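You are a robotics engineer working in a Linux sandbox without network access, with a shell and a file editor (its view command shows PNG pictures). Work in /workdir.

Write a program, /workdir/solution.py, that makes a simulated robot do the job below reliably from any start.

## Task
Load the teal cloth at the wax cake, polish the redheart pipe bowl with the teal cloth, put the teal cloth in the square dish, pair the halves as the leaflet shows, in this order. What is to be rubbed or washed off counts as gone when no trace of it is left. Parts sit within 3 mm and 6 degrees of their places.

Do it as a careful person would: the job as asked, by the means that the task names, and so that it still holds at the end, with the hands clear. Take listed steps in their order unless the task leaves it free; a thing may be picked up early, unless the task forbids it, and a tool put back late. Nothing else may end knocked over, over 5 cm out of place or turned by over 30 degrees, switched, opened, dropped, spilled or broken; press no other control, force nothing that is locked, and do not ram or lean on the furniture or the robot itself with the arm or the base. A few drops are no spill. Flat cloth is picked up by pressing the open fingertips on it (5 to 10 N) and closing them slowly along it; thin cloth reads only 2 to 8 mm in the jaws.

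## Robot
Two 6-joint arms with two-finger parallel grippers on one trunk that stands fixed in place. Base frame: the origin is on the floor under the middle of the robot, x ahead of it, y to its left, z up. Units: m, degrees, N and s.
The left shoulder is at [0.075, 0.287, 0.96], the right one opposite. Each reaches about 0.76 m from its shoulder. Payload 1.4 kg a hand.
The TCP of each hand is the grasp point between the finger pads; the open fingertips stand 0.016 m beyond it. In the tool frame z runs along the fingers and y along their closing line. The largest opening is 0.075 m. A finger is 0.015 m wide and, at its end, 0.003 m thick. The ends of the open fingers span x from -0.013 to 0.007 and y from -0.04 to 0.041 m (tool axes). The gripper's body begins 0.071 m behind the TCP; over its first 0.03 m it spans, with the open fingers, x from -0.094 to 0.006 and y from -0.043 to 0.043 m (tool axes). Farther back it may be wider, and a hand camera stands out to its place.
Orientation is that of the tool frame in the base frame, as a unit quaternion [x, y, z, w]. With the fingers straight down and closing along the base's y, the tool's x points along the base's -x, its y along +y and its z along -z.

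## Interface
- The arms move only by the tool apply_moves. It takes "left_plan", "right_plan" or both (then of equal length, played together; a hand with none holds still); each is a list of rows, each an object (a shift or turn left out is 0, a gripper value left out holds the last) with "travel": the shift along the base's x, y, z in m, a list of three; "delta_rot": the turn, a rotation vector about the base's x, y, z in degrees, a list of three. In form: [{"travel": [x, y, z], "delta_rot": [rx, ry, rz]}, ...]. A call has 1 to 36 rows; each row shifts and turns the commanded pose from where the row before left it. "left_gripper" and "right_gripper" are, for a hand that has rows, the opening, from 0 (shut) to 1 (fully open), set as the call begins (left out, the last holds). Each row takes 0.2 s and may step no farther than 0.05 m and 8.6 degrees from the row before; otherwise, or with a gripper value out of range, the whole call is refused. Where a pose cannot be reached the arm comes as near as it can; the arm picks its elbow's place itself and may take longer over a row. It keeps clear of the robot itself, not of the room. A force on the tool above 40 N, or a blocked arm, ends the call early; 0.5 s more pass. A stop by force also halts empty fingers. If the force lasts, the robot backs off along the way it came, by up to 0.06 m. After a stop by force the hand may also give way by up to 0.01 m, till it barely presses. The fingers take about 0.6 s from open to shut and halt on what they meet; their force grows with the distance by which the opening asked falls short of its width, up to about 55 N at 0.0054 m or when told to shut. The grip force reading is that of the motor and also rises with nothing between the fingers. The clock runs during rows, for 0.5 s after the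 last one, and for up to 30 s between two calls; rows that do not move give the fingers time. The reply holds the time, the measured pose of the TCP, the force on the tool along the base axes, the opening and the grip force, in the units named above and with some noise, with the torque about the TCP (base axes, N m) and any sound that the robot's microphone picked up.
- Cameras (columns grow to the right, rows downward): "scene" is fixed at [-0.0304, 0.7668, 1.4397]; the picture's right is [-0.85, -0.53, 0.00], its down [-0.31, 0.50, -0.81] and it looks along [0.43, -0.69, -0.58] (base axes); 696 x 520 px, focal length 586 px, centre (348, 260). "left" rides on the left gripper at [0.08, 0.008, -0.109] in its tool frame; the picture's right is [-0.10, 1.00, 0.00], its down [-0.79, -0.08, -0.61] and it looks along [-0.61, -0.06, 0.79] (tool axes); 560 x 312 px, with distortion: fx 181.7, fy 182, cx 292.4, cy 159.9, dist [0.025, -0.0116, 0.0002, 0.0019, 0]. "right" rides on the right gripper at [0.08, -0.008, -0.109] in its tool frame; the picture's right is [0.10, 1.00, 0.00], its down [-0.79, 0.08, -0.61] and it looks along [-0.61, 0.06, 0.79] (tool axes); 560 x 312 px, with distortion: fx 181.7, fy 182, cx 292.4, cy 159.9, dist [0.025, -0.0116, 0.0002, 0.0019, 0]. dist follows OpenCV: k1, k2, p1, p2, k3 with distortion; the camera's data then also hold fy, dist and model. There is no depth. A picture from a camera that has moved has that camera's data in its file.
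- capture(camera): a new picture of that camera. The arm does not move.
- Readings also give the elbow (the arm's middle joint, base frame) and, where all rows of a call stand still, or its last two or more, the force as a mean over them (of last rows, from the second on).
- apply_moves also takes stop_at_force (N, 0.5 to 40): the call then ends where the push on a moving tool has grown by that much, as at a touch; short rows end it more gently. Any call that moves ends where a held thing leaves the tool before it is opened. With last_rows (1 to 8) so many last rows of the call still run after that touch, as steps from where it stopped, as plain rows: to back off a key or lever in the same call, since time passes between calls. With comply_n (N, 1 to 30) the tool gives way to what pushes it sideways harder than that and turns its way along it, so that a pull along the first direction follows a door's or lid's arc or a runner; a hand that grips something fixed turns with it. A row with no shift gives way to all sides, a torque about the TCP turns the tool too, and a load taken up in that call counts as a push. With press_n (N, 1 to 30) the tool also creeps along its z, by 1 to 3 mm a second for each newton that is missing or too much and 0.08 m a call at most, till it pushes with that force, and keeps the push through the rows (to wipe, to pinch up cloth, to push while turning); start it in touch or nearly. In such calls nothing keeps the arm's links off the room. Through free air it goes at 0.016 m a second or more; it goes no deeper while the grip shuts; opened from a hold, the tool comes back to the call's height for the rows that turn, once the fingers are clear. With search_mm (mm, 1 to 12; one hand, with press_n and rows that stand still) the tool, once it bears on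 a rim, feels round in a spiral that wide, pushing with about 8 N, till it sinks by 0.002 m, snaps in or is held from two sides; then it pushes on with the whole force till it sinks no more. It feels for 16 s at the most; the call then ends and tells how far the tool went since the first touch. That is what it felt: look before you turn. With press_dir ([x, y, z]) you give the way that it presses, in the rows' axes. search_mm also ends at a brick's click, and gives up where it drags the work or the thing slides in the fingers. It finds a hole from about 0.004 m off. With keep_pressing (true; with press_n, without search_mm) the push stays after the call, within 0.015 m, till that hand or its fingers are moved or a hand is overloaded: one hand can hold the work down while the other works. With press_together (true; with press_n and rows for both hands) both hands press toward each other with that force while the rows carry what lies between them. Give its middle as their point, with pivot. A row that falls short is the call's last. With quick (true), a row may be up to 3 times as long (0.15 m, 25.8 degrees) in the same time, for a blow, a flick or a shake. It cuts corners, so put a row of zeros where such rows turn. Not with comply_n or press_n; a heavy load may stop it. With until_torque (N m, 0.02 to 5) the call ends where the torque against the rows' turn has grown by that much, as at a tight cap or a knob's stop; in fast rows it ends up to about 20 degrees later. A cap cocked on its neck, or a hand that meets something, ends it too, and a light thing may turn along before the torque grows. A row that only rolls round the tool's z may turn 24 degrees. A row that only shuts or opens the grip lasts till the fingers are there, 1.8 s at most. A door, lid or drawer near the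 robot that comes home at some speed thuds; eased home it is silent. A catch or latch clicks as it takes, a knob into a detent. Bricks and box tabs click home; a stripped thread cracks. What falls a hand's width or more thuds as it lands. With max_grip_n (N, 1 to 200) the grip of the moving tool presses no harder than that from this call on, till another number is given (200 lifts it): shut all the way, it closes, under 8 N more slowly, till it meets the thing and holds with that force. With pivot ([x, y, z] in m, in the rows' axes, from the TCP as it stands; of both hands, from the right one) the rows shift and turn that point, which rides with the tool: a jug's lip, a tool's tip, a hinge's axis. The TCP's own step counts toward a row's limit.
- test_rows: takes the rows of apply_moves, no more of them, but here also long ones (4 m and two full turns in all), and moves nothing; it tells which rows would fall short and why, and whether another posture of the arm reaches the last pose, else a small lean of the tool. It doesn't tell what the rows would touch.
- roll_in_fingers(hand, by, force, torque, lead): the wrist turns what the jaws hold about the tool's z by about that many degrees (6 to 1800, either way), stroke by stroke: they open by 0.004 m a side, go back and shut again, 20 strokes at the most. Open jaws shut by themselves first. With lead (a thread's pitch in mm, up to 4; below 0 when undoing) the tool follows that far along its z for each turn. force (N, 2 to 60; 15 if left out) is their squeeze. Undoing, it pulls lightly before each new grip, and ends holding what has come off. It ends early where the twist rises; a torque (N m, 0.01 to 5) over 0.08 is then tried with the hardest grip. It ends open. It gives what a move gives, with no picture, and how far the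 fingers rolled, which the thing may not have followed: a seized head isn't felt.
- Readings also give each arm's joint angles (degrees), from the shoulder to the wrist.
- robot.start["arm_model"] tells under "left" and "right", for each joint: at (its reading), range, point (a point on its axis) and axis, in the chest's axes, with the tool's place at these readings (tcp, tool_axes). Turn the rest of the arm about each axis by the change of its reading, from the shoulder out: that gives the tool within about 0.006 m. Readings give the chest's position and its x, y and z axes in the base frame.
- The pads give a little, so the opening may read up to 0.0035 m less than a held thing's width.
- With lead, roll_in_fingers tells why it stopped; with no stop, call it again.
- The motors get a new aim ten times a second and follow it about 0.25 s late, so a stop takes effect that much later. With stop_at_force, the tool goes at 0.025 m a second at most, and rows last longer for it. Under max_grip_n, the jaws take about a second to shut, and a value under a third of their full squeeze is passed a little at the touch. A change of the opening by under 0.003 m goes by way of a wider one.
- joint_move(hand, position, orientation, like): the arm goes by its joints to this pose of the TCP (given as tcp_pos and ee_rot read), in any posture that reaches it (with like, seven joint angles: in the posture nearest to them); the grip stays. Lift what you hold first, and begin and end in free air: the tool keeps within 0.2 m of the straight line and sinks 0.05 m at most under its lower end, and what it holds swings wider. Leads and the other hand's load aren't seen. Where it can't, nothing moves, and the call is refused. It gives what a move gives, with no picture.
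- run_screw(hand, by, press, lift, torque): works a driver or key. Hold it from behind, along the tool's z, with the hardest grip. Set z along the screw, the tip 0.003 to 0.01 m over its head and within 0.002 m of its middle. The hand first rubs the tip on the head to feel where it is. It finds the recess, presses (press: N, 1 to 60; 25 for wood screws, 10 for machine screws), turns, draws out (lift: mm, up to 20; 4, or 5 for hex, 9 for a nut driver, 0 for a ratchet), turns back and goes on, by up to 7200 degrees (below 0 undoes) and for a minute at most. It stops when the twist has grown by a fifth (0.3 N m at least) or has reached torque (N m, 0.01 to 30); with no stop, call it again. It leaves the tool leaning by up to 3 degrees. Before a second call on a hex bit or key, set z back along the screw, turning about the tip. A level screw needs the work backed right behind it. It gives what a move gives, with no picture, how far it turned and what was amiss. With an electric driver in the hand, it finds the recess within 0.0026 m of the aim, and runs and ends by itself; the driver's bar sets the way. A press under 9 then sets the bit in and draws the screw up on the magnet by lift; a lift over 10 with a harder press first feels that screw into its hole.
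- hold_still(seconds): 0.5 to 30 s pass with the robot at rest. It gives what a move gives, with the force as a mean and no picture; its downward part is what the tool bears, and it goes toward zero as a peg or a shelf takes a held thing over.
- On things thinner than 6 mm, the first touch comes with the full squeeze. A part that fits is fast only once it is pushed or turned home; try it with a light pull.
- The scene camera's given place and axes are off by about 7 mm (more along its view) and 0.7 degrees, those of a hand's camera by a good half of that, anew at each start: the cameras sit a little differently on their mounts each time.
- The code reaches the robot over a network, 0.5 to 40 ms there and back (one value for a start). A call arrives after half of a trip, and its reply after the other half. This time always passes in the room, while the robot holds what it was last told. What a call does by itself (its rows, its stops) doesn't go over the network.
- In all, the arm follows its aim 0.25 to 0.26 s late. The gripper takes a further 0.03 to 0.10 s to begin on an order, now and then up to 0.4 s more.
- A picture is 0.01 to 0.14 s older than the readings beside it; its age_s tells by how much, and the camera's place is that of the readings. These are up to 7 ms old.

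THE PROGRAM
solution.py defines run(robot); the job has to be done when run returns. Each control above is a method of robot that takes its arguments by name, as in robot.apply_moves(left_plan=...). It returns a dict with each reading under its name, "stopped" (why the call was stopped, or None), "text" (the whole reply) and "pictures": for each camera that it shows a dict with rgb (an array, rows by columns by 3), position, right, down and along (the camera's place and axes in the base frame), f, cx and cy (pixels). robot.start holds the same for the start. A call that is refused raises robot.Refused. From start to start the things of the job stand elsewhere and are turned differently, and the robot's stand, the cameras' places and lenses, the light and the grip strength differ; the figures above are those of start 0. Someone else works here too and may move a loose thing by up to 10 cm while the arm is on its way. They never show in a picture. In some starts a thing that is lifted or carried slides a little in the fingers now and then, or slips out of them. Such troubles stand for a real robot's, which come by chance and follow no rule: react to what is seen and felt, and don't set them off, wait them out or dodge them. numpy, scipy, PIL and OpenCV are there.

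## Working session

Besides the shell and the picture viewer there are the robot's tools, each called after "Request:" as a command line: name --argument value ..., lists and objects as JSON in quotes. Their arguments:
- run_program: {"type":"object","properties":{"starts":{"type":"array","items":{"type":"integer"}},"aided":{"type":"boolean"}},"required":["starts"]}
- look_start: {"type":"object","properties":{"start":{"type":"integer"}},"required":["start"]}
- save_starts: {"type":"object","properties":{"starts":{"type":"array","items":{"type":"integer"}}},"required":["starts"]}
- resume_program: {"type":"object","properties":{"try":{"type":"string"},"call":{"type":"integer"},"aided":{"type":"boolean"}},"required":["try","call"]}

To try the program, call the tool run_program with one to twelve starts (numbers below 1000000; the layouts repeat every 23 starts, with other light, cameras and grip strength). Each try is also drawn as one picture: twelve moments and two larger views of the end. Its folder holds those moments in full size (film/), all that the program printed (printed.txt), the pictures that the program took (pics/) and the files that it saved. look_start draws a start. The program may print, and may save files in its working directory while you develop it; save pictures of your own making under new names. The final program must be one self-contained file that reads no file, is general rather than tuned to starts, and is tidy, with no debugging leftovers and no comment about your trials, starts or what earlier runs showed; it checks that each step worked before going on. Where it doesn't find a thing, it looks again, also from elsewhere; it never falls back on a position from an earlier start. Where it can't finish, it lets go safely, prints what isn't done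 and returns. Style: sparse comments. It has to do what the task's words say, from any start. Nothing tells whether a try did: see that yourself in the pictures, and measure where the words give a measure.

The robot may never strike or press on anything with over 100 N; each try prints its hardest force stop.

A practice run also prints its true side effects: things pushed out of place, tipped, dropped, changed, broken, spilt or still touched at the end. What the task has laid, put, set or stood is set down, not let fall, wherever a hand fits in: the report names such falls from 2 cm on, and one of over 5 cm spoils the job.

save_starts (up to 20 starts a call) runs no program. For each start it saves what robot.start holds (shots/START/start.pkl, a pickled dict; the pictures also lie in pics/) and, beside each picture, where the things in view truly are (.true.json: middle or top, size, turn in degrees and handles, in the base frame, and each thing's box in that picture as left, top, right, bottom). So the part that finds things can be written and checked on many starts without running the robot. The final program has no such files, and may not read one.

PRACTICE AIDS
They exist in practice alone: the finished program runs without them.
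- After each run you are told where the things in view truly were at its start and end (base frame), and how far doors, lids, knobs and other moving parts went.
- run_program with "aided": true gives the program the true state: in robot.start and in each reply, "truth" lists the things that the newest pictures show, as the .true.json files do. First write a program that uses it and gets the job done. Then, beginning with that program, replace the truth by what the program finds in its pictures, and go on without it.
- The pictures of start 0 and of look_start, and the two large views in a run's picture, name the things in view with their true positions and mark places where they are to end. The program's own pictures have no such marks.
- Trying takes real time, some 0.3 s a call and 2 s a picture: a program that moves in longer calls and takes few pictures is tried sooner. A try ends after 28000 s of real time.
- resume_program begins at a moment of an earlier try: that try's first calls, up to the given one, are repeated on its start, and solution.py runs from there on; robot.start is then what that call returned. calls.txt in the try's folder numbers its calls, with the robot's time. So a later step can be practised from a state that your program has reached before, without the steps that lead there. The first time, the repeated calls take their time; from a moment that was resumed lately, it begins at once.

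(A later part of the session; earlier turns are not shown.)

```bash
cd /workdir && sed -n 145,182p src/e_world.py; echo -------; cat src/f_plan.py
```

```text
    def picture(self, arm):
        return View(self.robot.capture(camera=arm.name)['pictures'][arm.name])

    def find_mount(self, arm):
        """Finds the camera's place on the hand from the outline of the open fingers."""
        view = self.picture(arm)
        edges = hand_outline(arm.gap, arm.side)
        on = np.vstack([edges[:, 0] + s * (edges[:, 1] - edges[:, 0]) for s in (0.1, 0.3, 0.5, 0.7, 0.9)])
        out = np.tile(edges[:, 2], (5, 1)) * 0.0015
        dark = ramp(np.log(view.rgb.max(2) + 6), 4.7, 4.1)
        hand = Body(Shape([], [[a, b, (1, 0, 0), (1, 0, 0)] for a, b, _ in edges]), np.eye(4))
        for seed in range(4):
            view.T = arm.mount
            home_in(view, [(dark, np.vstack([on - out, on + out]), np.repeat([1., -1.], len(on)))], spread(4.5, 0.2), seed)
            fit(view, [hand], spread(5, 0.25), (), (4, 3, 2, 2), [arm.mount])
            if hand.support > 0.8:
                arm.mount = view.T
                return True
        return False

    def hide_arm(self, view, arm):
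        links = np.array(chain(arm.side, arm.q)[1])
        balls = [(*(a + s * (b - a)), 0.05) for a, b in zip(links, links[1:]) for s in np.linspace(0, 1, 7)]
        hand = hand_balls(arm.gap, arm.side)
        balls = np.vstack([balls, np.column_stack([apply(arm.T, hand[:, :3]), hand[:, 3] + 0.006])])
        corners = np.vstack([ring(1.1, 8), ring(1.1, 8)[:, [0, 2, 1]], ring(1.1, 8)[:, [2, 0, 1]]])
        view.hidden |= view.cover([b[:3] + b[3] * corners for b in balls if view.depth(b[:3]) > b[3] + 0.02])

    def overview(self, picture):
        """The rack as the scene camera shows it past the arms."""
        view = View(picture)
        for arm in self.arms:
            self.hide_arm(view, arm)
        view.read_colours()
        return find_rack(view, spread(7, 0.6))

    def look(self, arm, focus=()):
-------
from e_world import *

PAD = np.array([(0.007, 0, -0.05), (0.007, 0, 0.016), (-0.008, 0, 0.016), (-0.013, 0, 0.01), (-0.03, 0, -0.012)])
PICK_GAP, RACK_GAP, DIP = 0.052, 0.038, 6
LEAFLET = (shift(0.07) @ pose(ry(18)) @ shift(0.02, 0, 0.14), np.array([0.02, 0.2, 0.14]))
PLATFORM = (shift(0, 0, 0.84), np.array([0.19, 0.5, 0.1]))


Grasp = namedtuple('Grasp', 'T gap width cost')
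Leg = namedtuple('Leg', 'arm grasp place last cost')


def grasp(kind, azimuth, tilt, back=0., up=0., aside=0., gap=PICK_GAP, on_studs=False):
    """The tool's pose on a part: low on its sides and as near its middle as the studs allow, or on its ends or studs."""
    R = aim(azimuth, tilt)
    edge = np.vstack([np.linspace(a, b, 25) for a, b in zip(PAD, PAD[1:])]) @ R.T
    z = (0.0035 if kind == 'stem' else 0.009) + up - edge[:, 2].min()
    cost = 250 * back + 250 * up + 0.05 * max(-tilt, 0) + 150 * (PICK_GAP - gap)
    if azimuth % 180:
        return Grasp(pose(R, (0, -(R @ (0, 0, 0.009))[1] - back * R[1, 2], z)), gap + LENGTH - WIDTH - 0.004, LENGTH, cost + 2)
    if on_studs:
        return Grasp(pose(R, STUD[kind] - R @ (0.002, 0, 0.011) + (0, aside, 0.001)), gap + 0.008, WIDTH + 0.008, cost + 8)
    places = np.arange(-0.05, 0.02, 0.0005)
    free = norm(edge + np.outer(places, (1, 0, 0))[:, None] + (0, 0, z) - STUD[kind]).min(1) > STUD_RADIUS + 0.004
    x = min(places[free.argmin() - 1] - 0.001, -(R @ TIP)[0])
    return Grasp(pose(R, (x - back, aside, z)), gap, WIDTH, cost)


def plain_grasps(kind):
    return [grasp(kind, a, t) for a in (0, 180) for t in (-12, -4, 4, 12, 20, 27, 33, 38, 42, 45, 48, 50, 52)]


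def awkward_grasps(kind):
    """For parts that lie far out or close beside something."""
    ways = [dict(back=b, up=u) for b in (0, 0.006, 0.012) for u in (0, 0.004, 0.009) if kind == 'bowl' or b < 0.01 and u < 0.005]
    ways += [dict(on_studs=True)]
    openings = [{}, dict(gap=0.04)] + [dict(gap=0.038, aside=y) for y in (-0.0035, 0.0035)]
    return [grasp(kind, a, t, **way, **opening) for a in ((0, 180, 90, -90) if kind == 'bowl' else (0, 180))
            for t in (4, 20, 27, 33, 38, 42, 45, 48, 51, 54, 56, 58) for way in ways for opening in openings]


def turning_grasps(kind):
    """Grasps from all round, on the sides or the ends, each with as much of the pads on the wood as its depth allows."""
    shape, block, grasps = SHAPES[kind], np.eye(3) if kind == 'bowl' else ry(-SLOPE), []
    finger = Solid(np.vstack([PAD + (0, y, 0) for y in (-1, 1)]))
    pad = np.array([(x, y, z) for x in (-0.007, -0.003, 0.001, 0.005) for y in (-1, 1) for z in (0.014, 0.01, 0.006, 0.002)])
    asides = np.arange(-0.016, 0.0161, 0.001)
    for across, width in ((0, WIDTH), (180, WIDTH), (90, LENGTH), (-90, LENGTH)):
        for R in block @ rz(across) @ ry(np.arange(0, 360, 8)):
            for depth in (-0.012, -0.006, 0., 0.006):
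                T = pose(R, shape.middle + (np.outer(asides, (1, 0, 0)) + (0, 0, depth - TIP[2])) @ R.T)
                share = ramp(shape.solids[0].distance(apply(T, pad * (1, width / 2 - 0.003, 1))), 0.0005, -0.0025).reshape(-1, 4, 2, 4).mean((1, 3)).min(1)
                on_stud = (width == WIDTH) & (finger.distance(apply(inv(T), [STUD[kind]]))[:, 0] < STUD_RADIUS + 0.003)
                cost = 12 * (1 - share) ** 2 + 120 * np.hypot(asides, depth) + 99 * on_stud
                if cost.min() < 8:
                    grasps.append(Grasp(T[cost.argmin()], max(PICK_GAP, width + 0.022), width, cost.min()))
    return grasps


GRASPS = {kind: (plain_grasps(kind), awkward_grasps(kind), turning_grasps(kind)) for kind in STUD}


def tips_at(R, point):
    return pose(R, point) @ shift(*-TIP)


def box_distance(P, T, half):
    return norm(np.maximum(np.abs(apply(inv(T), P)) - half, 0))


class Planner:
    """Chooses hands and grasps, and places on the table where a part is put down to be taken anew."""

    def __init__(self, world, skip=()):
        self.world = world
        bodies = [world.rack] + [b for n, b in world.things.items() if n not in skip]
        self.boxes = [(b.T @ T, half) for b in bodies for T, half in b.shape.boxes] + [PLATFORM]
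        self.foreign = cKDTree(np.vstack([world.CELLS[world.covered > world.bare, :2], [(9, 9)]]))

    def crowding(self, T, balls):
        """A cost that grows as the hand nears things; those only guessed at are never ruled out."""
        P, radius = apply(T, balls[..., :3]), balls[..., 3]
        height = P[..., 2] - radius - TABLE
        sure = np.where(radius > 0.01, 2.5 * height, np.where(height > 0.001, 1., height))
        guessed = box_distance(P, self.world.rack.T @ LEAFLET[0], LEAFLET[1]) - radius
        low = (height < 0.065) | (P[..., 0] < 0.23)
        sure[low] = np.minimum(sure[low], np.min([box_distance(P[low], *b) for b in self.boxes], 0) - radius[low])
        low = height < 0.04
        beside = self.foreign.query(P[low][:, :2], distance_upper_bound=0.06)[0] - radius[low]
        guessed[low] = np.minimum(guessed[low], np.maximum(beside, height[low] - 0.028))
        sure, guessed = sure.min(-1), guessed.min(-1)
        return np.where(sure > -0.0015, 7 * ramp(sure, 0.014, 0) ** 2 + 12 * ramp(sure, 0.004, -0.0015)
                        + 16 * ramp(guessed, 0.01, -0.012) ** 2, np.inf)

    def cost(self, arm, T, gaps):
        """The cost of tool poses, each with its opening."""
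        q = arm.joints(T)
        room = joint_room(q)
        cost, fine = np.full(room.shape, np.inf), (room > 0) & (T[..., 2, 2] < -0.3)
        if fine.any():
            gaps, index = np.unique(np.broadcast_to(gaps, room.shape)[fine], return_inverse=True)
            balls = np.array([hand_balls(gap, arm.side) for gap in gaps])[index]
            cost[fine] = 5 * ramp(room[fine], 22, 0) ** 2 + 2.5 * ramp(q[fine][:, 2], BENT + 14, BENT - 10) + self.crowding(T[fine], balls)
        return cost

    def costs(self, grasps, places, gap=None):
        """For each place of a part, the cost of each hand with each grasp."""
        places, tools, gaps = np.reshape(places, (-1, 1, 4, 4)), np.array([g.T for g in grasps]), gap or [g.gap for g in grasps]
        return np.block([[self.cost(arm, places[k:k + 50] @ tools, gaps) + (np.inf if arm.held else 0) for arm in self.world.arms]
                         for k in range(0, len(places), 50)])

    def pick_costs(self, grasps, start):
        """As costs, but shy of the poses that have failed before."""
        T, cost = start @ np.array([g.T for g in grasps]), self.costs(grasps, start).reshape(2, -1)
        for arm, failed in self.world.mishaps:
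            apart = between(T, failed)
            cost[self.world.arms.index(arm)] += 6 * ramp(norm(apart[:, :3]), 0.015, 0.005) * ramp(norm(apart[:, 3:]), 9, 2)
        return cost + [g.cost for g in grasps]

    def free_room(self, P):
        """How far points on the table lie from anything but bare table."""
        world = self.world
        unknown = cKDTree(world.CELLS[world.covered >= world.bare, :2])
        return np.min([box_distance(P, *b) for b in self.boxes] + [unknown.query(P[:, :2])[0] + 0.015], 0)

    def spots(self, count=14):
        P = self.world.CELLS
        P = P[(P[:, 0] > 0.265) & (P[:, 0] < 0.54) & (P[:, 1] > -0.36) & (P[:, 1] < 0.42)]
        room = self.free_room(P)
        worth, chosen = np.where(room > 0.04, np.minimum(room, 0.075) - 0.06 * np.abs(P[:, 1]), -1), []
        while len(chosen) < count and worth.max() > 0:
            chosen.append(worth.argmax())
            worth[norm(P - P[chosen[-1]]) < 0.055] = -1
        return P[chosen], 3 * ramp(room[chosen], 0.07, 0.04)

    def staging(self, rests=(np.eye(4),), count=14, step=15):
        """Poses for a part on the free spots, turned all ways, with the cost of each."""
        P, cost = self.spots(count)
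        places = on_table(P[:, :1], P[:, 1:2], np.arange(0, 360, step))[:, :, None] @ np.array(rests)
        return places.reshape(-1, 4, 4), np.repeat(cost, places[0].size // 16)

    def cheapest(self, grasps, start, goals, table, staging):
        """The first leg of the cheapest way to any goal; the table prices each goal for each hand and grasp."""
        leg = 10 + np.tile([g.cost for g in grasps], 2)
        first = 10 + self.pick_costs(grasps, start).ravel()
        places, ahead = goals, table.min(0)
        if (first + ahead).min() > 20 + ahead.min():
            stages, extra = staging()
            middle, places = self.costs(grasps, stages), np.concatenate([goals, stages])
            for _ in range(3):
                table = np.vstack([table[:len(goals)], middle + (extra + (middle + leg + ahead).min(1))[:, None]])
                ahead = table.min(0)
        k = (first + ahead).argmin()
        best = table[:, k].argmin()
        return Leg(self.world.arms[k // len(grasps)], grasps[k % len(grasps)], places[best], best < len(goals), (first + ahead)[k])

    def route(self, kind, start, goals, goal_costs):
        if not upright(start):
            return self.route_upright(kind, start)
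        grasps, awkward, _ = GRASPS[kind]
        cost = self.pick_costs(awkward, start).min(0)
        grasps = grasps + [awkward[k] for k in np.argsort(cost)[:14] if np.isfinite(cost[k])]
        return self.cheapest(grasps, start, goals, goal_costs(grasps), self.staging)

    def route_upright(self, kind, start):
        """Each leg turns a fallen part by a quarter at most. The last may leave it on an edge, from which it tips upright."""
        tips = np.array([(0, 0, 0)] + [s * a * np.eye(3)[k] for s in (1, -1) for a in (12, 24) for k in (0, 1)])
        lows = (SHAPES[kind].corners @ turn(tips)[:, 2].T).min(0)
        goals, extra = self.staging(pose(turn(tips), -np.outer(lows, UP)), 5, 30)
        grasps = GRASPS[kind][2]
        table = self.costs(grasps, goals) + (extra + np.resize(0.2 * norm(tips), len(goals)))[:, None]
        leg = self.cheapest(grasps, start, goals, table, lambda: self.staging(RESTS[kind][1:], 5, 30))
        return leg._replace(last=False, cost=leg.cost / 2)

    def route_home(self, kind, start, home):
        """A stem may come down slightly nose-up where the arm is too short otherwise."""
        def prices(grasps):
            if kind == 'stem':
                costs = [self.costs(grasps, home @ pose(ry(-a), (0, 0, 0.0004 * a)), RACK_GAP) + 0.8 * a for a in (0, 3, 6, 9)]
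            else:
                costs = [np.maximum(*[self.costs(grasps, home @ T, RACK_GAP) for T in (np.eye(4), pose(ry(DIP), (-0.004, 0, 0.006)))])]
            return np.where(np.tile([g.width == WIDTH for g in grasps], 2), np.min(costs, 0), np.inf)
        return self.route(kind, start, home[None], prices)

    def drag(self, part, grasps):
        """A hand, its pose with the shut tips on top of a part, and a shift that brings the part nearer to a grasp."""
        solid, corners = part.shape.solids[0], np.vstack(part.pieces())
        ways = np.vstack([ring(length, 16) for length in (0.03, 0.055, 0.08)])
        swept = corners + np.linspace(0, 1, 9)[:, None, None, None] * ways[:, None]
        room = np.min([box_distance(swept, *b) for b in self.boxes], 0).min(-1)
        ways = ways[(room[1:] > np.minimum(room[0], 0.007)).all(0)]
        if not len(ways):
            raise Trouble('a part is hemmed in')
        reach = np.min([norm((part.middle + ways)[:, :2] - (0.06, 0.3 * side)) for side in (1, -1)], 0)
        worth = np.minimum(self.costs(grasps, pose(p=ways) @ part.T).min(1), 20) + 100 * np.maximum(reach, 0.62) + 30 * norm(ways)
        worth += 150 * (corners[:, 2].max() - TABLE - 0.02) * np.abs(ways @ part.T[:3, 1]) / norm(ways)

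        along = np.array([0.004, 0.012] if part.shape is SHAPES['bowl'] else [-0.0155, -0.012, -0.006, 0.002, 0.01])
        points = apply(part.T, part.shape.middle + np.outer(along, (1, 0, 0)))
        planes = solid.planes @ inv(part.T)
        planes = planes[planes[:, 2] > 0.2]
        points[:, 2] = (-(points[:, :2] @ planes[:, :2].T + planes[:, 3]) / planes[:, 2]).min(1)
        veer, tilt, roll = np.meshgrid((-20, -12, -5, 0, 5, 12, 20), (10, 25, 38, 46, 52, 56, 62), np.arange(-105, 106, 15))
        # Leaning far over, the fingers touch with their smooth backs instead of their pads.
        awkward, options = np.tile((0.03 * np.abs(roll) + 0.05 * tilt + 20 * (tilt > 57)).ravel(), len(along)), []
        for arm in (arm for arm in self.world.arms if not arm.held):
            azimuth = np.degrees(np.arctan2(part.middle[1] - 0.3 * arm.side, part.middle[0] - 0.06))
            R = (aim(azimuth + veer, tilt) @ rz(roll)).reshape(-1, 3, 3)
            T = tips_at(R, points[:, None] + 0.003 * UP).reshape(-1, 4, 4)
            balls = hand_balls(0, arm.side)[8:]
            own = (solid.distance(apply(inv(part.T) @ T, balls[:, :3])) - balls[:, 3]).min(1)
            cost = self.cost(arm, T, 0) + 20 * ramp(own, 0.002, -0.002) + awkward
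            cost += 100 * norm(apply(T, [TIP])[:, 0, :2] - part.middle[:2])
            for k in np.argsort(cost)[:8]:
                total = cost[k] + worth + np.maximum(*[self.cost(arm, pose(p=s * ways) @ T[k], 0) for s in (0.5, 1)])
                options.append((total.min(), arm, inv(part.T) @ T[k], ways[total.argmin()]))
        best = min(options, key=lambda option: option[0])
        if not np.isfinite(best[0]):
            raise Trouble('a part is out of reach')
        return best[1:]
```

```bash
cd /workdir && cat src/g_hands.py
```

```text
from f_plan import *

GRIP = 40
WIGGLE = np.outer([0.6, 0.9, -1.2, -1.6, 1.6, 2., -1., 0.], np.eye(6)[4])
SURVEY = ((0.42, -25, 0.93, 32), (0.53, -28, 0.88, 35), (0.52, -8, 0.88, 35), (0.40, 15, 0.89, 15),
          (0.26, -5, 0.90, 5), (0.27, -55, 0.90, 5), (0.40, -50, 0.90, 20))


def polar(side, radius, outward, z, tilt):
    """A pose by its distance from the shoulder and its angle away from the robot's middle."""
    R = rz(side * outward)
    return pose(aim(side * outward, tilt), (0.06, 0.3 * side, z) + radius * R[:, 0])


def parked(side):
    return pose(aim(0, 10), (0.27, 0.38 * side, 0.93))


def hover(T):
    return shift(*(0.055 * UP - 0.03 * T[:3, 2] * (1, 1, 0))) @ T


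class Hands(World):
    """Looking, picking up and setting down."""

    def park(self, arm):
        if norm(arm.T[:3, 3] - parked(arm.side)[:3, 3]) > 0.05:
            arm.travel(parked(arm.side))

    def move(self, arm, T, height=CRUISE, **options):
        """Sends one hand somewhere, with the other out of its way."""
        if not self.other(arm).steadying:
            self.park(self.other(arm))
        arm.travel(T, height, **options)

    def begin(self):
        """Finds the rack, which anchors everything else, and looks over the table with both hands."""
        racks = [self.overview(self.robot.start['pictures']['scene'])]
        for arm in self.arms:
            arm.jump(ik(arm.side, parked(arm.side)))
        for outward in (45, 15, -30):
            if max(rack.merit for rack in racks) < 0.7:
                for arm in self.arms:
                    arm.travel(polar(arm.side, 0.22, outward, 0.95, 10))
                racks.append(self.overview(self.robot.capture(camera='scene')['pictures']['scene']))
        for arm in self.arms:
            if max(rack.merit for rack in racks) < 0.5:
                self.move(arm, polar(arm.side, *SURVEY[0]))
                racks.append(self.overview(self.robot.capture(camera=arm.name)['pictures'][arm.name]))
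        rack = max(racks, key=lambda rack: rack.merit)
        trace('rack', rack.T[:3, 3] * 1e3, [round(r.merit, 2) for r in racks])  # dev
        if rack.merit < 0.45:
            raise Trouble('the rack was not found')
        self.rack = rack.moved(cov=spread(0.01, 0.01))
        for arm in self.arms:
            mounted = False
            for place in SURVEY:
                self.move(arm, polar(arm.side, *place))
                mounted = mounted or self.find_mount(arm)
                view = self.look(arm)
                trace(arm.name, 'survey', mounted, view.rack, view.score)  # dev

    def viewpoint(self, arm, point, veer=0):
        """A pose from which the hand's camera sees a point of the table just below the fingers."""
        azimuth = np.degrees(np.arctan2(point[1] - 0.3 * arm.side, point[0] - 0.06)) + veer
        tilts = np.arange(5., 48, 3)
        R = aim(azimuth, tilts)
        eye = np.r_[point[:2], TABLE + (0.22 if arm.held else 0.18)] - np.outer(0.17 * np.tan(np.radians(tilts + 20)), rz(azimuth)[:, 0])
        poses = pose(R, eye - R @ arm.mount[:3, 3])
        fine = (joint_room(arm.joints(poses)) > 8) & (poses[:, 0, 3] > 0.25)
        return poses[fine.argmax()] if fine.any() else None

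    def look_at(self, point, focus, veer=0):
        for arm in sorted(self.arms, key=lambda a: (a.held is not None, -a.side * point[1])):
            T = self.viewpoint(arm, point, veer)
            if T is not None and not arm.steadying:
                self.move(arm, T, opening=None if arm.held else OPEN)
                return self.look(arm, focus)

    def sight(self, arm, name):
        return name in self.look(arm, [name]).fresh

    def lose(self, name):
        if name in self.things:
            self.things[name].trust = min(self.things[name].trust, 0.2)
        raise Trouble(f'the {name} is not where it was')

    def knows(self, name):
        return name in self.things and self.things[name].trust > 0.5

    def find(self, name):
        """A thing whose place is unsure is looked for round where it last was, then all over the table."""
        near = zip([0, 0, *ring(0.09, 4)], (0, 35, 0, 0, 0, 0)) if name in self.last_seen else ()
        points = [(self.last_seen[name] + d, veer) for d, veer in near]
        points += [(np.array([x, y, TABLE]), 0) for y in (-0.2, -0.4, 0., 0.2, 0.4) for x in (0.33, 0.5, 0.7)]
        for point, veer in points:
            if self.knows(name):
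                break
            trace('seeking', name, point * 1e3)  # dev
            self.look_at(point, [name], veer)
        if not self.knows(name):
            raise Trouble(f'the {name} was not found')
        return self.things[name]

    def check_unmoved(self, name, planned):
        moved = between(planned, self.things[name].T)
        if norm(moved[:3]) > 0.012 or norm(moved[3:]) > 12:
            raise Trouble(f'the {name} has moved')

    def hover_over(self, arm, name, T):
        """Brings the hand over its pose T on a part, and makes sure that the part is still there."""
        planned = self.things[name].T
        self.move(arm, hover(planned @ T), opening=OPEN)
        if not self.sight(arm, name):
            self.lose(name)
        self.check_unmoved(name, planned)
        return planned

    def reach_for(self, arm, name, grasp):
        """Brings the open fingers round a part in steps, with a look after each."""
        planned, roomy = self.hover_over(arm, name, grasp.T), grasp.gap >= PICK_GAP
        self.mishaps.append((arm, self.things[name].T @ grasp.T))
        for height in (0.028, 0.) if roomy else (0.028, 0.014, 0.):
            arm.go(shift(z=height) @ self.things[name].T @ grasp.T, 0.012, opening=grasp.gap)
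            for _ in range(3):
                seen = self.sight(arm, name)
                if not seen and height > 0.02 and self.things[name].trust < 0.4:
                    self.lose(name)
                self.check_unmoved(name, planned)
                goal = shift(z=height) @ self.things[name].T @ grasp.T
                trace('reach', height, seen, self.things[name].merit, arm.miss(goal, TIP))  # dev
                across = 2.2 if roomy else 0.9
                if arm.settle(goal, TIP, (across, across, 4 if height else 1.8), 2.5, 5) == 0 or roomy:
                    break
        if norm(arm.miss(goal, TIP)[:3]) > 0.005:
            raise Trouble(f'the fingers did not get round the {name}')

    def take_hold(self, arm, name, grasp):
        self.reach_for(arm, name, grasp)
        arm.grip(0, GRIP)
        trace('shut', arm.gap * 1e3)  # dev
        if grasp.width == WIDTH and 0.005 < arm.gap - WIDTH < 0.01:
            arm.grip(arm.gap + 0.01)
            clear = shift(*-0.0045 * self.things[name].T[:3, 0]) @ arm.T
            arm.go(clear, 0.003)
            arm.settle(clear, TIP, (1.5, 1.5, 1.8), 3, 2)
            arm.grip(0, GRIP)
            trace('shut again', arm.gap * 1e3, arm.miss(clear, TIP))  # dev
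        if abs(arm.gap - grasp.width) > 0.003:
            raise Trouble(f'the grip on the {name} is not square')
        self.mishaps.pop()

    def pick(self, arm, name, grasp):
        self.take_hold(arm, name, grasp)
        self.sight(arm, name)
        part = self.things.pop(name)
        T = inv(arm.T) @ part.T
        trace('in hand', between(inv(grasp.T), T))  # dev
        axis = T[:3, np.abs(T[1, :3]).argmax()]
        T[:3, :3] = turn(np.degrees(np.cross(axis, (0, np.sign(axis[1]), 0)))) @ T[:3, :3]
        T[1, 3] -= apply(T, (0, 0, part.shape.middle[2]))[1]
        arm.held = Body(part.shape, T, material=part.material)
        arm.held.name, arm.held.grasped, arm.held.width, arm.held.merit = name, T, arm.gap, part.merit

    def watch(self, arm, focus=()):
        """A look with something in the hand."""
        if not self.still_holds(arm):
            raise Trouble(f'the {arm.held.name} slipped out of the fingers')
        return self.look(arm, focus)

    def carry(self, arm, place):
        self.move(arm, place @ inv(arm.held.T))
        self.watch(arm, [arm.held.name])

    def bring(self, arm, place, step=0.01, **options):
        arm.go(place @ inv(arm.held.T), step, **options)
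        self.watch(arm)

    def off(self, arm, place):
        """How the held part lies in the frame of its place."""
        return between(np.eye(4), inv(place) @ arm.T @ arm.held.T)

    def height_over(self, arm, place):
        return apply(inv(place) @ arm.T @ arm.held.T, arm.held.shape.points)[:, 2].min()

    def release(self, arm, T, gap):
        """Lets go of a part that rests at T, and lifts the hand off it."""
        held, arm.held = arm.held, None
        self.things[held.name] = part = held.moved(T, 4 * FLAT)
        self.last_seen[held.name] = part.middle
        part.trust = 0.8
        arm.relax(rest=4, opening=gap)
        arm.go(shift(z=0.03) @ arm.T, 0.012)
        return self.look(arm, [held.name])

    def put_down(self, arm, place, gap):
        self.carry(arm, shift(z=0.035) @ place)
        self.bring(arm, shift(z=0.006) @ place)
        for _ in range(2):
            height = self.height_over(arm, place)
            trace('down', self.off(arm, place), height * 1e3)  # dev
            if height < 0.0012:
                break
            arm.go(shift(z=-height - 0.002) @ arm.T, 0.004, touching=True)
            self.watch(arm)
        T = arm.T @ arm.held.T
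        self.release(arm, on_table(T[0, 3], T[1, 3], yaw_of(T)), gap)

    def line_up(self, arm, place, mm):
        """Holds the part at a place in the air, above all true across the rack."""
        for _ in range(4):
            trace('over', self.off(arm, place), arm.held.merit)  # dev
            if arm.settle(place @ inv(arm.held.T), arm.held.T[:3, 3], mm, (2, 2, 0.9), 2) == 0:
                return
            self.watch(arm)

    def lowered(self, arm, depth, place):
        """Joint angles that lower the part by the shoulder alone, while the wrist keeps it in line with a place."""
        T = place.copy()
        T[2, 3] = (arm.T @ arm.held.T)[2, 3] - depth
        return arm.correction(T @ inv(arm.held.T), arm.held.T[:3, 3], np.sqrt(np.diag(spread((30, 0.3, 0.3), (3, 30, 0.7)))), [1, 4, 5])

    def holding(self, arm, place):
        return arm.joints(arm.within_reach(place @ inv(arm.held.T)))

    def seat_bowl(self, arm, home):
        """The bowl's low end dips into the pocket, slides along it to the rail, and then the high end drops in."""
        def at(x, z, dip):
            return home @ pose(ry(dip), (x, 0, z))

        self.carry(arm, at(-0.013, 0.035, DIP))
        self.bring(arm, at(-0.009, 0.014, DIP), 0.007)
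        self.line_up(arm, at(-0.009, 0.012, DIP), (3, 0.7, 2.5))
        down = [self.lowered(arm, self.off(arm, home)[2] - z, at(0, 0, DIP)) for z in (0., -0.004)]
        arm.follow(np.vstack([np.linspace(arm.q, down[0], 6)[1:], np.linspace(*down, 8) + WIGGLE]), touching=True, rest=1)
        self.watch(arm)
        trace('dipped', self.off(arm, home), arm.force)  # dev
        if self.off(arm, home)[2] > 0.0068:
            return False
        ahead = [self.holding(arm, at(*step)) for step in ((0.005, 0., DIP - 2), (0.003, -0.003, 0), (0., -0.006, 0))]
        path = [np.linspace(arm.q, ahead[0], 7)[1:], np.linspace(*ahead[:2], 3)[1:], np.linspace(*ahead[1:], 8) + WIGGLE / 2]
        arm.follow(np.vstack(path), touching=True, rest=1)
        self.watch(arm)
        trace('sunk', self.off(arm, home), arm.force)  # dev
        return apply(inv(home) @ arm.T @ arm.held.T, (-LENGTH / 2, 0, 0))[2] < 0.0035

    def seat_stem(self, arm, home):
        """The stem comes down on the bowl's slope and slides on it to the rail."""
        self.carry(arm, home @ shift(-0.016, 0, 0.021))
        self.bring(arm, home @ shift(-0.009, 0, 0.006), 0.007)
        self.line_up(arm, home @ shift(-0.007, 0, 0.0045), (2.8, 0.7, 2.2))
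        down = self.lowered(arm, self.height_over(arm, home) + 0.003, arm.T @ arm.held.T)
        arm.follow(np.linspace(arm.q, down, 5)[1:], touching=True, rest=1)
        self.watch(arm)
        trace('down', self.off(arm, home), self.height_over(arm, home) * 1e3, arm.force)  # dev
        arm.follow(np.linspace(arm.q, self.holding(arm, home @ shift(0.005, 0, -0.001)), 7)[1:], touching=True, rest=1)
        self.watch(arm)
        off = self.off(arm, home)
        trace('pushed', off, self.height_over(arm, home) * 1e3, arm.force)  # dev
        return abs(off[1]) < 0.0016 and abs(off[5]) < 3 and self.height_over(arm, home) < 0.004

    def seat(self, arm, name):
        home = self.home(name)
        if not any((self.seat_bowl if 'bowl' in name else self.seat_stem)(arm, home) for _ in range(3)):
            raise Trouble(f'the {name} does not go into its place')
        if not self.examine(self.release(arm, home, RACK_GAP), name):
            self.inspect(name)

    def inspect(self, name):
        """Looks at a part's place in the rack from several sides until it shows the part there."""
        point = apply(self.home(name), describe(name)[0].middle)
        for veer in (0, 25, -25):
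            view = self.look_at(point, [name], veer)
            if view and self.examine(view, name):
                return
        raise Trouble(f'the {name} is not in its place')

    def lies_at(self, name, place, within):
        """Whether a part lies at the place that belongs to another, or to itself."""
        return name in self.things and norm((self.things[name].middle - self.home(place)[:3, 3])[:2]) < within

    def drag(self, name):
        """Draws a part over the table with the shut fingertips on top of it."""
        arm, poke, way = Planner(self, [name]).drag(self.things[name], GRASPS[name.split()[1]][0])
        trace('DRAG', name, arm.name, way * 1e3, apply(poke, TIP) * 1e3, arm.joints(self.things[name].T @ poke), true(name))  # dev
        planned = self.hover_over(arm, name, poke)
        for height in (0.02, 0.007):
            arm.go(shift(z=height) @ self.things[name].T @ poke, 0.01, opening=0, max_grip_n=GRIP)
            self.sight(arm, name)
            self.check_unmoved(name, planned)
            T = self.things[name].T @ poke
            arm.settle(shift(z=height) @ T, TIP, (2, 2, 3), 4)
        T, pull = arm.within_reach(shift(z=-0.003) @ T), 1.5 * way / norm(way)
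        path = [arm.lean(arm.joints(arm.within_reach(shift(z=z) @ T)), -push * UP, TIP) for z, push in ((0.005, 0), (0.002, 0), (0, 1), (0, 2), (0, 3))]
        path += [arm.lean(arm.joints(shift(*s * way) @ T), pull - 3 * UP, TIP) for s in np.linspace(0, 1, int(norm(way) / 0.005))]
        arm.follow(path, touching=True, rest=1)
        trace('dragged', arm.miss(shift(*way) @ T, TIP), arm.force)  # dev
        self.things[name].T, self.things[name].trust = shift(*way) @ self.things[name].T, 0.3
        self.last_seen[name] = self.things[name].middle
        arm.go(hover(arm.T), 0.012)
        arm.grip(OPEN)
        self.sight(arm, name)

    def move_part(self, name, route, finish):
        """Follows a route leg by leg, planning anew each time the part lies on the table."""
        for _ in range(7):
            leg = route(self.find(name).T)
            trace('LEG', name, leg.arm.name, leg.last, leg.cost, 'tilt', np.degrees(np.arccos(-leg.grasp.T[2, 2])), 'gap', leg.grasp.gap * 1e3, leg.place[:2, 3] * 1e3, yaw_of(leg.place))  # dev
            if leg.cost > 45 and off_rack(self.rack, self.things[name]) > 0:
                self.drag(name)
                continue
            if not np.isfinite(leg.cost):
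                raise Trouble(f'no hand can get at the {name}')
            self.pick(leg.arm, name, leg.grasp)
            if leg.last:
                return finish(leg)
            self.put_down(leg.arm, leg.place, leg.grasp.gap)
        raise Trouble(f'the {name} did not get to its place')

    def route_home(self, name, start):
        return Planner(self, [name, name.replace('stem', 'bowl')]).route_home(name.split()[1], start, self.home(name))

    def pair(self, name):
        self.move_part(name, lambda T: self.route_home(name, T), lambda leg: self.seat(leg.arm, name))
        trace('DONE', name, true(name))  # dev

    def recover(self):
        """Back to empty hands above the table; the cloth alone stays in its hand."""
        for arm in (self.right, self.left):
            held, arm.steadying = arm.held, False
            if held and not self.still_holds(arm):
                self.last_seen[held.name], arm.held = arm.T[:3, 3], None
            if not arm.held and arm.lowest(arm.T) < 0.05 and arm.gap > 0.01:
                arm.relax(rest=3, opening=max(arm.gap + 0.008, RACK_GAP))
            arm.rise(CRUISE, 0.012)
        for arm in self.arms:
            if arm.held and arm.held.shape.solids:
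                self.set_aside(arm)

    def still_holds(self, arm):
        return abs(arm.gap - arm.held.width) < 0.01 if arm.held.shape.solids else arm.gap > 0.0012

    def set_aside(self, arm):
        planner = Planner(self)
        places, extra = planner.staging()
        cost = planner.cost(arm, places @ inv(arm.held.T), PICK_GAP) + extra + 10 * norm(places[:, :3, 3] - arm.T[:3, 3])
        self.put_down(arm, places[cost.argmin()], arm.gap + 0.016)
```

```bash
cd /workdir && cat src/h_job.py src/hooks.py driver.py
```

```text
from g_hands import *

BOWL = 'redheart bowl'
PINCH_GAP, PRESS = 0.045, 4
HANGING = Shape([], outline(rectangle((-0.04, 0.04), (-0.015, 0.015), 0.035), UP))
HOLD = grasp('bowl', 0, 45, back=0.011)
RUB = pose(ry(20) @ aim(90, 5), (0.004, 0, 0.003)) @ shift(*-TIP)


class Job(Hands):
    """The steps of the task. The right hand works the cloth while the left one steadies the bowl."""

    def __init__(self, robot):
        super().__init__(robot)
        self.waxed, self.hazy, self.trouble = False, None, None

    def easiest(self, arm, point, azimuths, gap, skip, turn_cost=0.):
        """The most upright comfortable pose with the fingertips at a point."""
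        azimuth, tilt = np.meshgrid(azimuths, np.arange(4, 42, 3))
        poses = tips_at(aim(azimuth, tilt), point)
        cost = Planner(self, skip).cost(arm, poses, gap) + 0.1 * tilt + turn_cost
        if not np.isfinite(cost.min()):
            raise Trouble(f'the {arm.name} hand cannot get at the {skip[0]}')
        return poses.reshape(-1, 4, 4)[cost.argmin()]

    def beside(self, arm, T):
        """Above a pose and to the side nearer the arm, so that the hanging cloth hides nothing there."""
        poses = shift(z=0.07) @ T @ pose(p=[(0, -0.06, 0), (0, 0.06, 0)])
        return poses[norm(poses[:, :2, 3] - (0.3, 0.3 * arm.side)).argmin()]

    def take_cloth(self):
        arm = self.right
        cloth, skew = self.find('cloth'), np.tile([0, -12, 12, -25, 25], 2)
        T = self.easiest(arm, cloth.middle, yaw_of(cloth.T) + np.repeat([0, 180], 5) + skew, PINCH_GAP, ['cloth'], 0.12 * np.abs(skew))
        self.move(arm, shift(z=0.035) @ hover(T), opening=OPEN)
        self.look(arm, ['cloth'])
        if self.things['cloth'].trust < 0.5 or norm(self.things['cloth'].middle - cloth.middle) > 0.015:
            raise Trouble('the cloth has moved')
        T = shift(*self.things['cloth'].middle - cloth.middle) @ T
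        arm.go(shift(z=0.025) @ T, 0.015, opening=PINCH_GAP)
        view = self.look(arm)
        if view.sample(view.maps['teal'], view.project(apply(T, TIP) + ring(0.012, 8))).mean() < 0.5:
            self.lose('cloth')
        arm.go(shift(z=0.007) @ T, 0.008)
        arm.settle(shift(z=0.005) @ T, TIP, (3, 3, 3), 4)
        arm.go(shift(z=-0.014) @ T, 0.005, touching=True)
        arm.send(rest=10, opening=0, max_grip_n=7)
        arm.send(rest=3, opening=0, max_grip_n=200)
        trace('pinch', arm.gap * 1e3, 'tilt', np.degrees(np.arccos(-T[2, 2])), arm.force, arm.miss(T, TIP))  # dev
        self.things.pop('cloth')
        arm.held = Body(HANGING, shift(*TIP))
        arm.held.name = 'cloth'
        arm.go(shift(z=0.07) @ T, 0.01)
        self.watch(arm)

    def scrub(self, arm, face, T, reach, edge, rounds):
        """Presses the cloth on a face and moves it to and fro along the face's x; gives the distance that it slid.

        The arm is soft, so it also leans into each stroke, by as much as the last strokes fell short.
        """
        along, across, normal = face[:3, :3].T
        arm.go(shift(*0.012 * normal) @ T, 0.01)
        arm.settle(shift(*0.012 * normal) @ T, TIP, 3, 4, 2)
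        drive, aside, way, at, distance = {1: 1.2, -1: 1.5}, 0., -1, 0., 0.
        path = [arm.lean(arm.joints(shift(*z * normal) @ T), -push * normal, TIP) for z, push in ((0.007, 0), (0.003, 0), (0, 1), (0, 2.5), (0, PRESS))]
        for lap in range(rounds):
            for _ in range(1 if lap < 4 else 3):
                for s, share in ((-0.6, 0.7), (0., 1), (0.6, 1), (1, 1), (1, 1)):
                    q = arm.joints(shift(*way * s * reach * along) @ T)
                    path.append(arm.lean(q, way * share * drive[way] * along + aside * across - PRESS * normal, TIP))
                way = -way
            arm.follow(path, touching=True)
            x, y, z = -arm.miss(T, TIP)[:3] @ face[:3, :3]
            trace('scrub', np.array([x, y, z]) * 1e3, drive[-way], aside, arm.force, arm.gap * 1e3)  # dev
            if z < -0.007 or abs(x) > edge or not self.still_holds(arm):
                break
            drive[-way] = np.clip(drive[-way] + 130 * (reach + way * x), 0, 2 * PRESS)
            aside = np.clip(aside - 70 * y, -2, 2)
            distance, at, path = distance + abs(x - at) * (1 if lap < 4 else 3), x, []
        arm.go(shift(*0.04 * normal) @ T, 0.012)
        return distance

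    def load_cloth(self):
        arm = self.right
        if not arm.held:
            self.take_cloth()
        wax = self.find('wax')
        top = apply(wax.T, (0, 0, 0.032))
        T = self.easiest(arm, top, yaw_of(wax.T) + np.arange(0, 360, 15), 0.004, ['wax'])
        self.move(arm, self.beside(arm, T), 0.045)
        if 'wax' not in self.watch(arm, ['wax']).fresh:
            self.lose('wax')
        if norm(self.things['wax'].middle - wax.middle) > 0.015:
            raise Trouble('the wax has moved')
        T = shift(*self.things['wax'].middle - wax.middle) @ T
        arm.go(shift(z=0.04) @ T, 0.015)
        if self.scrub(arm, wax.T @ pose(rz(90)), T, 0.02, 0.036, 6) < 0.1:
            self.lose('wax')
        self.watch(arm)
        self.waxed = True

    def bench_costs(self, planner, places):
        cost = planner.cost(self.left, places @ HOLD.T, HOLD.gap) + planner.cost(self.right, places @ SEAT @ RUB, 0.004)
        return cost + 20 * ramp(norm(places[..., :3, 3] - self.things['wax'].middle), 0.19, 0.1)

    def bench_bowl(self):
        """Sees to it that the bowl lies where one hand can hold it and the other rub it."""
        def benches():
            planner = Planner(self, [BOWL])
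            places, extra = planner.staging()
            cost = extra + self.bench_costs(planner, places)
            best = np.argsort(cost)[:25]
            return planner, places[best], cost[best]

        def route(start):
            planner, places, cost = benches()
            return planner.route('bowl', start, places, lambda grasps: planner.costs(grasps, places) + 2 * (cost - cost[0])[:, None])

        self.find('wax')
        for _ in range(3):
            start = self.find(BOWL).T
            planner, _, cost = benches()
            trace('bench', self.bench_costs(planner, start[None]), cost[0])  # dev
            if self.bench_costs(planner, start[None])[0] < cost[0] + 5:
                return
            if self.right.held and route(start).cost > 45:
                self.lay_cloth_aside()
            self.move_part(BOWL, route, lambda leg: self.put_down(leg.arm, leg.place, leg.grasp.gap))

    def redness(self):
        """The haze greys the bowl; this is its red over its green, as the hand that holds it sees it."""
        view = self.look(self.left, [BOWL])
        inside = cv2.erode(view.cover(self.things[BOWL].pieces()[:1]).astype(np.uint8), np.ones((7, 7))) > 0
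        if (inside & ~view.hidden).sum() < 30:
            raise Trouble('the bowl cannot be seen')
        trace('red', np.percentile(view.tint[inside & ~view.hidden, 0], [5, 25, 50, 75, 95]) * 100)  # dev
        return np.median(view.tint[inside & ~view.hidden, 0])

    def rub_bowl(self):
        """Rubs until a whole further round makes the bowl no redder, and gives its redness then."""
        left, right = self.arms
        self.take_hold(left, BOWL, HOLD)
        left.steadying = True
        reds, rubbed = [self.redness()], 0.
        self.hazy = self.hazy or reds[0]
        face = self.things[BOWL].T @ SEAT
        right.travel(shift(*0.05 * face[:3, 2] + 0.03 * face[:3, 0]) @ face @ RUB, 0.045)
        right.go(shift(*0.035 * face[:3, 2]) @ face @ RUB, 0.015)
        for _ in range(14):
            self.watch(right)
            face = self.things[BOWL].T @ SEAT
            rubbed += self.scrub(right, face, face @ RUB, 0.009, 0.018, 7)
            trace('rubbed', rubbed * 1e3)  # dev
            if rubbed > 0.15:
                reds, rubbed = reds + [self.redness()], 0.
                if len(reds) > 2 and reds[-1] < reds[-2] + 0.025:
                    break
        else:
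            raise Trouble('the cloth does not stay on the bowl')
        self.watch(right)
        self.park(right)
        left.steadying = False
        left.relax(rest=4, opening=PICK_GAP)
        left.go(hover(left.T), 0.012)
        self.sight(left, BOWL)
        return reds[-1]

    def polish(self):
        """Where the bowl stops short of a deep red, fresh wax shows whether more haze comes off."""
        red = 0.
        for _ in range(4):
            self.bench_bowl()
            if not self.waxed or not self.right.held:
                self.load_cloth()
            before, red = red, self.rub_bowl()
            if red > self.hazy + 0.42 or self.hazy + 0.15 < red < before + 0.04:
                return
            self.waxed = False
        raise Trouble('the haze does not come off the bowl')

    def lay_cloth(self, T):
        arm = self.right
        arm.go(shift(z=0.04) @ T, 0.015)
        arm.settle(shift(z=0.04) @ T, TIP, (2, 2, 8), 5)
        arm.go(T, 0.007, touching=True)
        arm.held, self.last_seen['cloth'] = None, apply(T, TIP)
        arm.relax(rest=4, opening=0.03)
        arm.go(shift(z=0.1) @ T, 0.015)

    def lay_cloth_aside(self):
        places, extra = Planner(self).spots()
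        place = places[(extra + 8 * norm(places - (0.4, -0.15, TABLE))).argmin()]
        T = self.easiest(self.right, place + 0.008 * UP, np.arange(0, 360, 15), 0.03, ['cloth'])
        self.move(self.right, shift(z=0.09) @ T, 0.045)
        self.lay_cloth(T)

    def put_cloth(self):
        arm = self.right
        if not arm.held and self.cloth_in_dish():
            return
        if not arm.held:
            self.take_cloth()
        dish = self.find('dish')
        T = self.easiest(arm, apply(dish.T, (0, 0, 0.016)), yaw_of(dish.T) + np.array([90, -90, 0, 180]), 0.03, ['dish'], np.array([0, 0, 4, 4]))
        self.move(arm, shift(z=0.09) @ T, 0.045)
        self.watch(arm, ['dish'])
        if self.things['dish'].trust < 0.5 or norm(self.things['dish'].middle - dish.middle) > 0.015:
            raise Trouble('the dish has moved')
        self.lay_cloth(shift(*self.things['dish'].middle - dish.middle) @ T)
        self.look(arm, ['dish', 'cloth'])
        if not self.cloth_in_dish():
            raise Trouble('the cloth is not in the dish')

    def cloth_in_dish(self):
        cloth, dish = self.find('cloth'), self.find('dish')
        P = np.abs(apply(inv(dish.T), cloth.patch)[:, :2])
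        trace('cloth in dish', apply(inv(dish.T), cloth.middle) * 1e3, (P < (0.068, 0.058)).all(1).mean(), true('dish'))  # dev
        return (P < (0.068, 0.058)).all(1).mean() > 0.88

    def next_part(self, left_over, faults):
        """Bowls go before stems and easy parts before hard ones, which leaves more room for those."""
        best, least = None, np.inf
        for name in left_over:
            bowl = name.replace('stem', 'bowl')
            blocked = any(self.lies_at(other, name, 0.04) for other in left_over if other != name)
            cost = 40 * faults[name] + 35 * ('stem' in name) + 200 * blocked
            if cost < least and faults[name] < 7 and (name == bowl or bowl not in left_over):
                cost += np.clip(self.route_home(name, self.things[name].T).cost - 22, 0, 30) if self.knows(name) else 30
                best, least = (name, cost) if cost < least else (best, least)
        return best

    def pair_all(self):
        """Seats every part, then looks over the whole rack and does again whatever has not stayed in its place."""
        faults = dict.fromkeys(PARTS, 0)
        left_over = sorted(PARTS, key=lambda name: name != BOWL)
        for _ in range(3):
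            while left_over:
                name = self.next_part(left_over, faults)
                if name is None:
                    raise Trouble(f'these are not in their places: {", ".join(left_over)}')
                if self.attempt(self.pair, name):
                    left_over.remove(name)
                    continue
                faults[name] += 1
                bowl = name.replace('stem', 'bowl')
                if faults[name] > 1 and bowl != name and not self.lies_at(name, name, 0.04) and not self.attempt(self.inspect, bowl):
                    left_over.append(bowl)
            stems = [name for name in PARTS if 'stem' in name]
            for y in (-0.07, 0.07):
                view = self.look_at(apply(self.rack.T, (0, y, 0.04)), ())
                stems = [name for name in stems if not (view and vantage(view, self.things[name]) > 0.9 and self.examine(view, name))]
            left_over = [name for name in stems if not self.attempt(self.inspect, name)]
            if not left_over:
                return
        raise Trouble(f'these do not stay in their places: {", ".join(left_over)}')

    def attempt(self, step, *arguments):
        """Tells whether a step worked; after any trouble the hands are cleared first."""
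        try:
            step(*arguments)
            return True
        except Trouble as trouble:
            trace('TROUBLE', trouble)  # dev
            self.trouble = trouble
        for _ in range(3):
            try:
                self.recover()
                return False
            except Trouble as trouble:
                trace('TROUBLE in recovery', trouble)  # dev
                continue
        return False

    def finish(self):
        """Lays down whatever is still held and takes the hands away."""
        self.attempt(self.recover)
        if self.right.held and not self.right.held.shape.solids:
            self.attempt(self.lay_cloth_aside)
        for arm in self.arms:
            self.attempt(self.park, arm)


def run(robot):
    job = Job(robot)
    steps = [(job.begin, 2, 'looking over the table'), (job.polish, 8, 'waxing the cloth and polishing the redheart bowl'),
             (job.put_cloth, 6, 'putting the cloth in the dish'), (job.pair_all, 1, 'pairing the halves')]
    try:
        while steps and any(job.attempt(steps[0][0]) for _ in range(steps[0][1])):
            steps.pop(0)
    except Exception as error:
        trace('ERROR', __import__('traceback').format_exc())  # dev
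        job.trouble = error
    job.finish()
    print(f'Not done: {"; ".join(step[2] for step in steps)} ({job.trouble})' if steps else 'Done.')
"""dev-only tracing; the build strips every line that ends in '# dev'"""
import numpy as np, pickle, os
S={'rec':None,'f':None,'n':0}
def fmt(a):
    if isinstance(a,np.ndarray):
        a=a.astype(float)
        if a.shape==(6,): a=a*[1e3,1e3,1e3,1,1,1]
        return '['+' '.join(f'{x:.1f}' for x in a.ravel())+']'
    return f'{a:.2f}' if isinstance(a,(float,np.floating)) else str(a)
def trace(*a):
    r=S['rec']
    if r is None: return
    if S['f'] is None: S['f']=open('trace.txt','w')
    S['f'].write(f"{len(r.log)-1} p{S['n']} t{r.t:.0f} "+' '.join(fmt(x) for x in a)+'\n'); S['f'].flush()
def snap(w,v,arm):
    r=S['rec']
    if r is None: return
    S['n']+=1
    r.snaps.append(dict(call=len(r.log)-1,T=v.T,arm=arm.name,score=v.score,fresh=set(v.fresh),hidden=np.packbits(v.hidden),rack=w.rack.T,tool=arm.T,mount=arm.mount,
        things={n:(b.T,b.support,b.merit,b.trust) for n,b in w.things.items()},held=arm.held and hasattr(arm.held,'grasped') and (arm.held.name,arm.T@arm.held.T,arm.held.merit)))
def true(name):
    r=S['rec']; t=r and r.truth.get({'wax':'wax cake','dish':'square dish'}.get(name,name.replace(' ',' pipe ')))
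    if not t: return ''
    c=np.array(r.first['teal cloth']['centre'])+(.130,.108,0)
    return f"TRUE {np.round((np.array(t['centre'])-c)*1e3-(0,0,-2),1).tolist()} {t.get('yaw')} {t.get('tilt','')}"
def which(robot):
    """dev: the layout number, from the true place of the wax"""
    import truth
    w=[t for t in robot.start['truth'] if t['name']=='wax cake' or 'bowl' in t['name'] and 'centre' in t]
    return min(range(23),key=lambda s:sum(np.abs(np.array(truth.load(s)[0].get(t['name'],t)['centre'])-t['centre']).sum() for t in w))
import sys; sys.path[:0]=['/workdir','/workdir/src']
import dev, hooks, h_job
def run(robot):
    r=dev.Rec(robot)
    try: h_job.run(r)
    finally: r.save()
```

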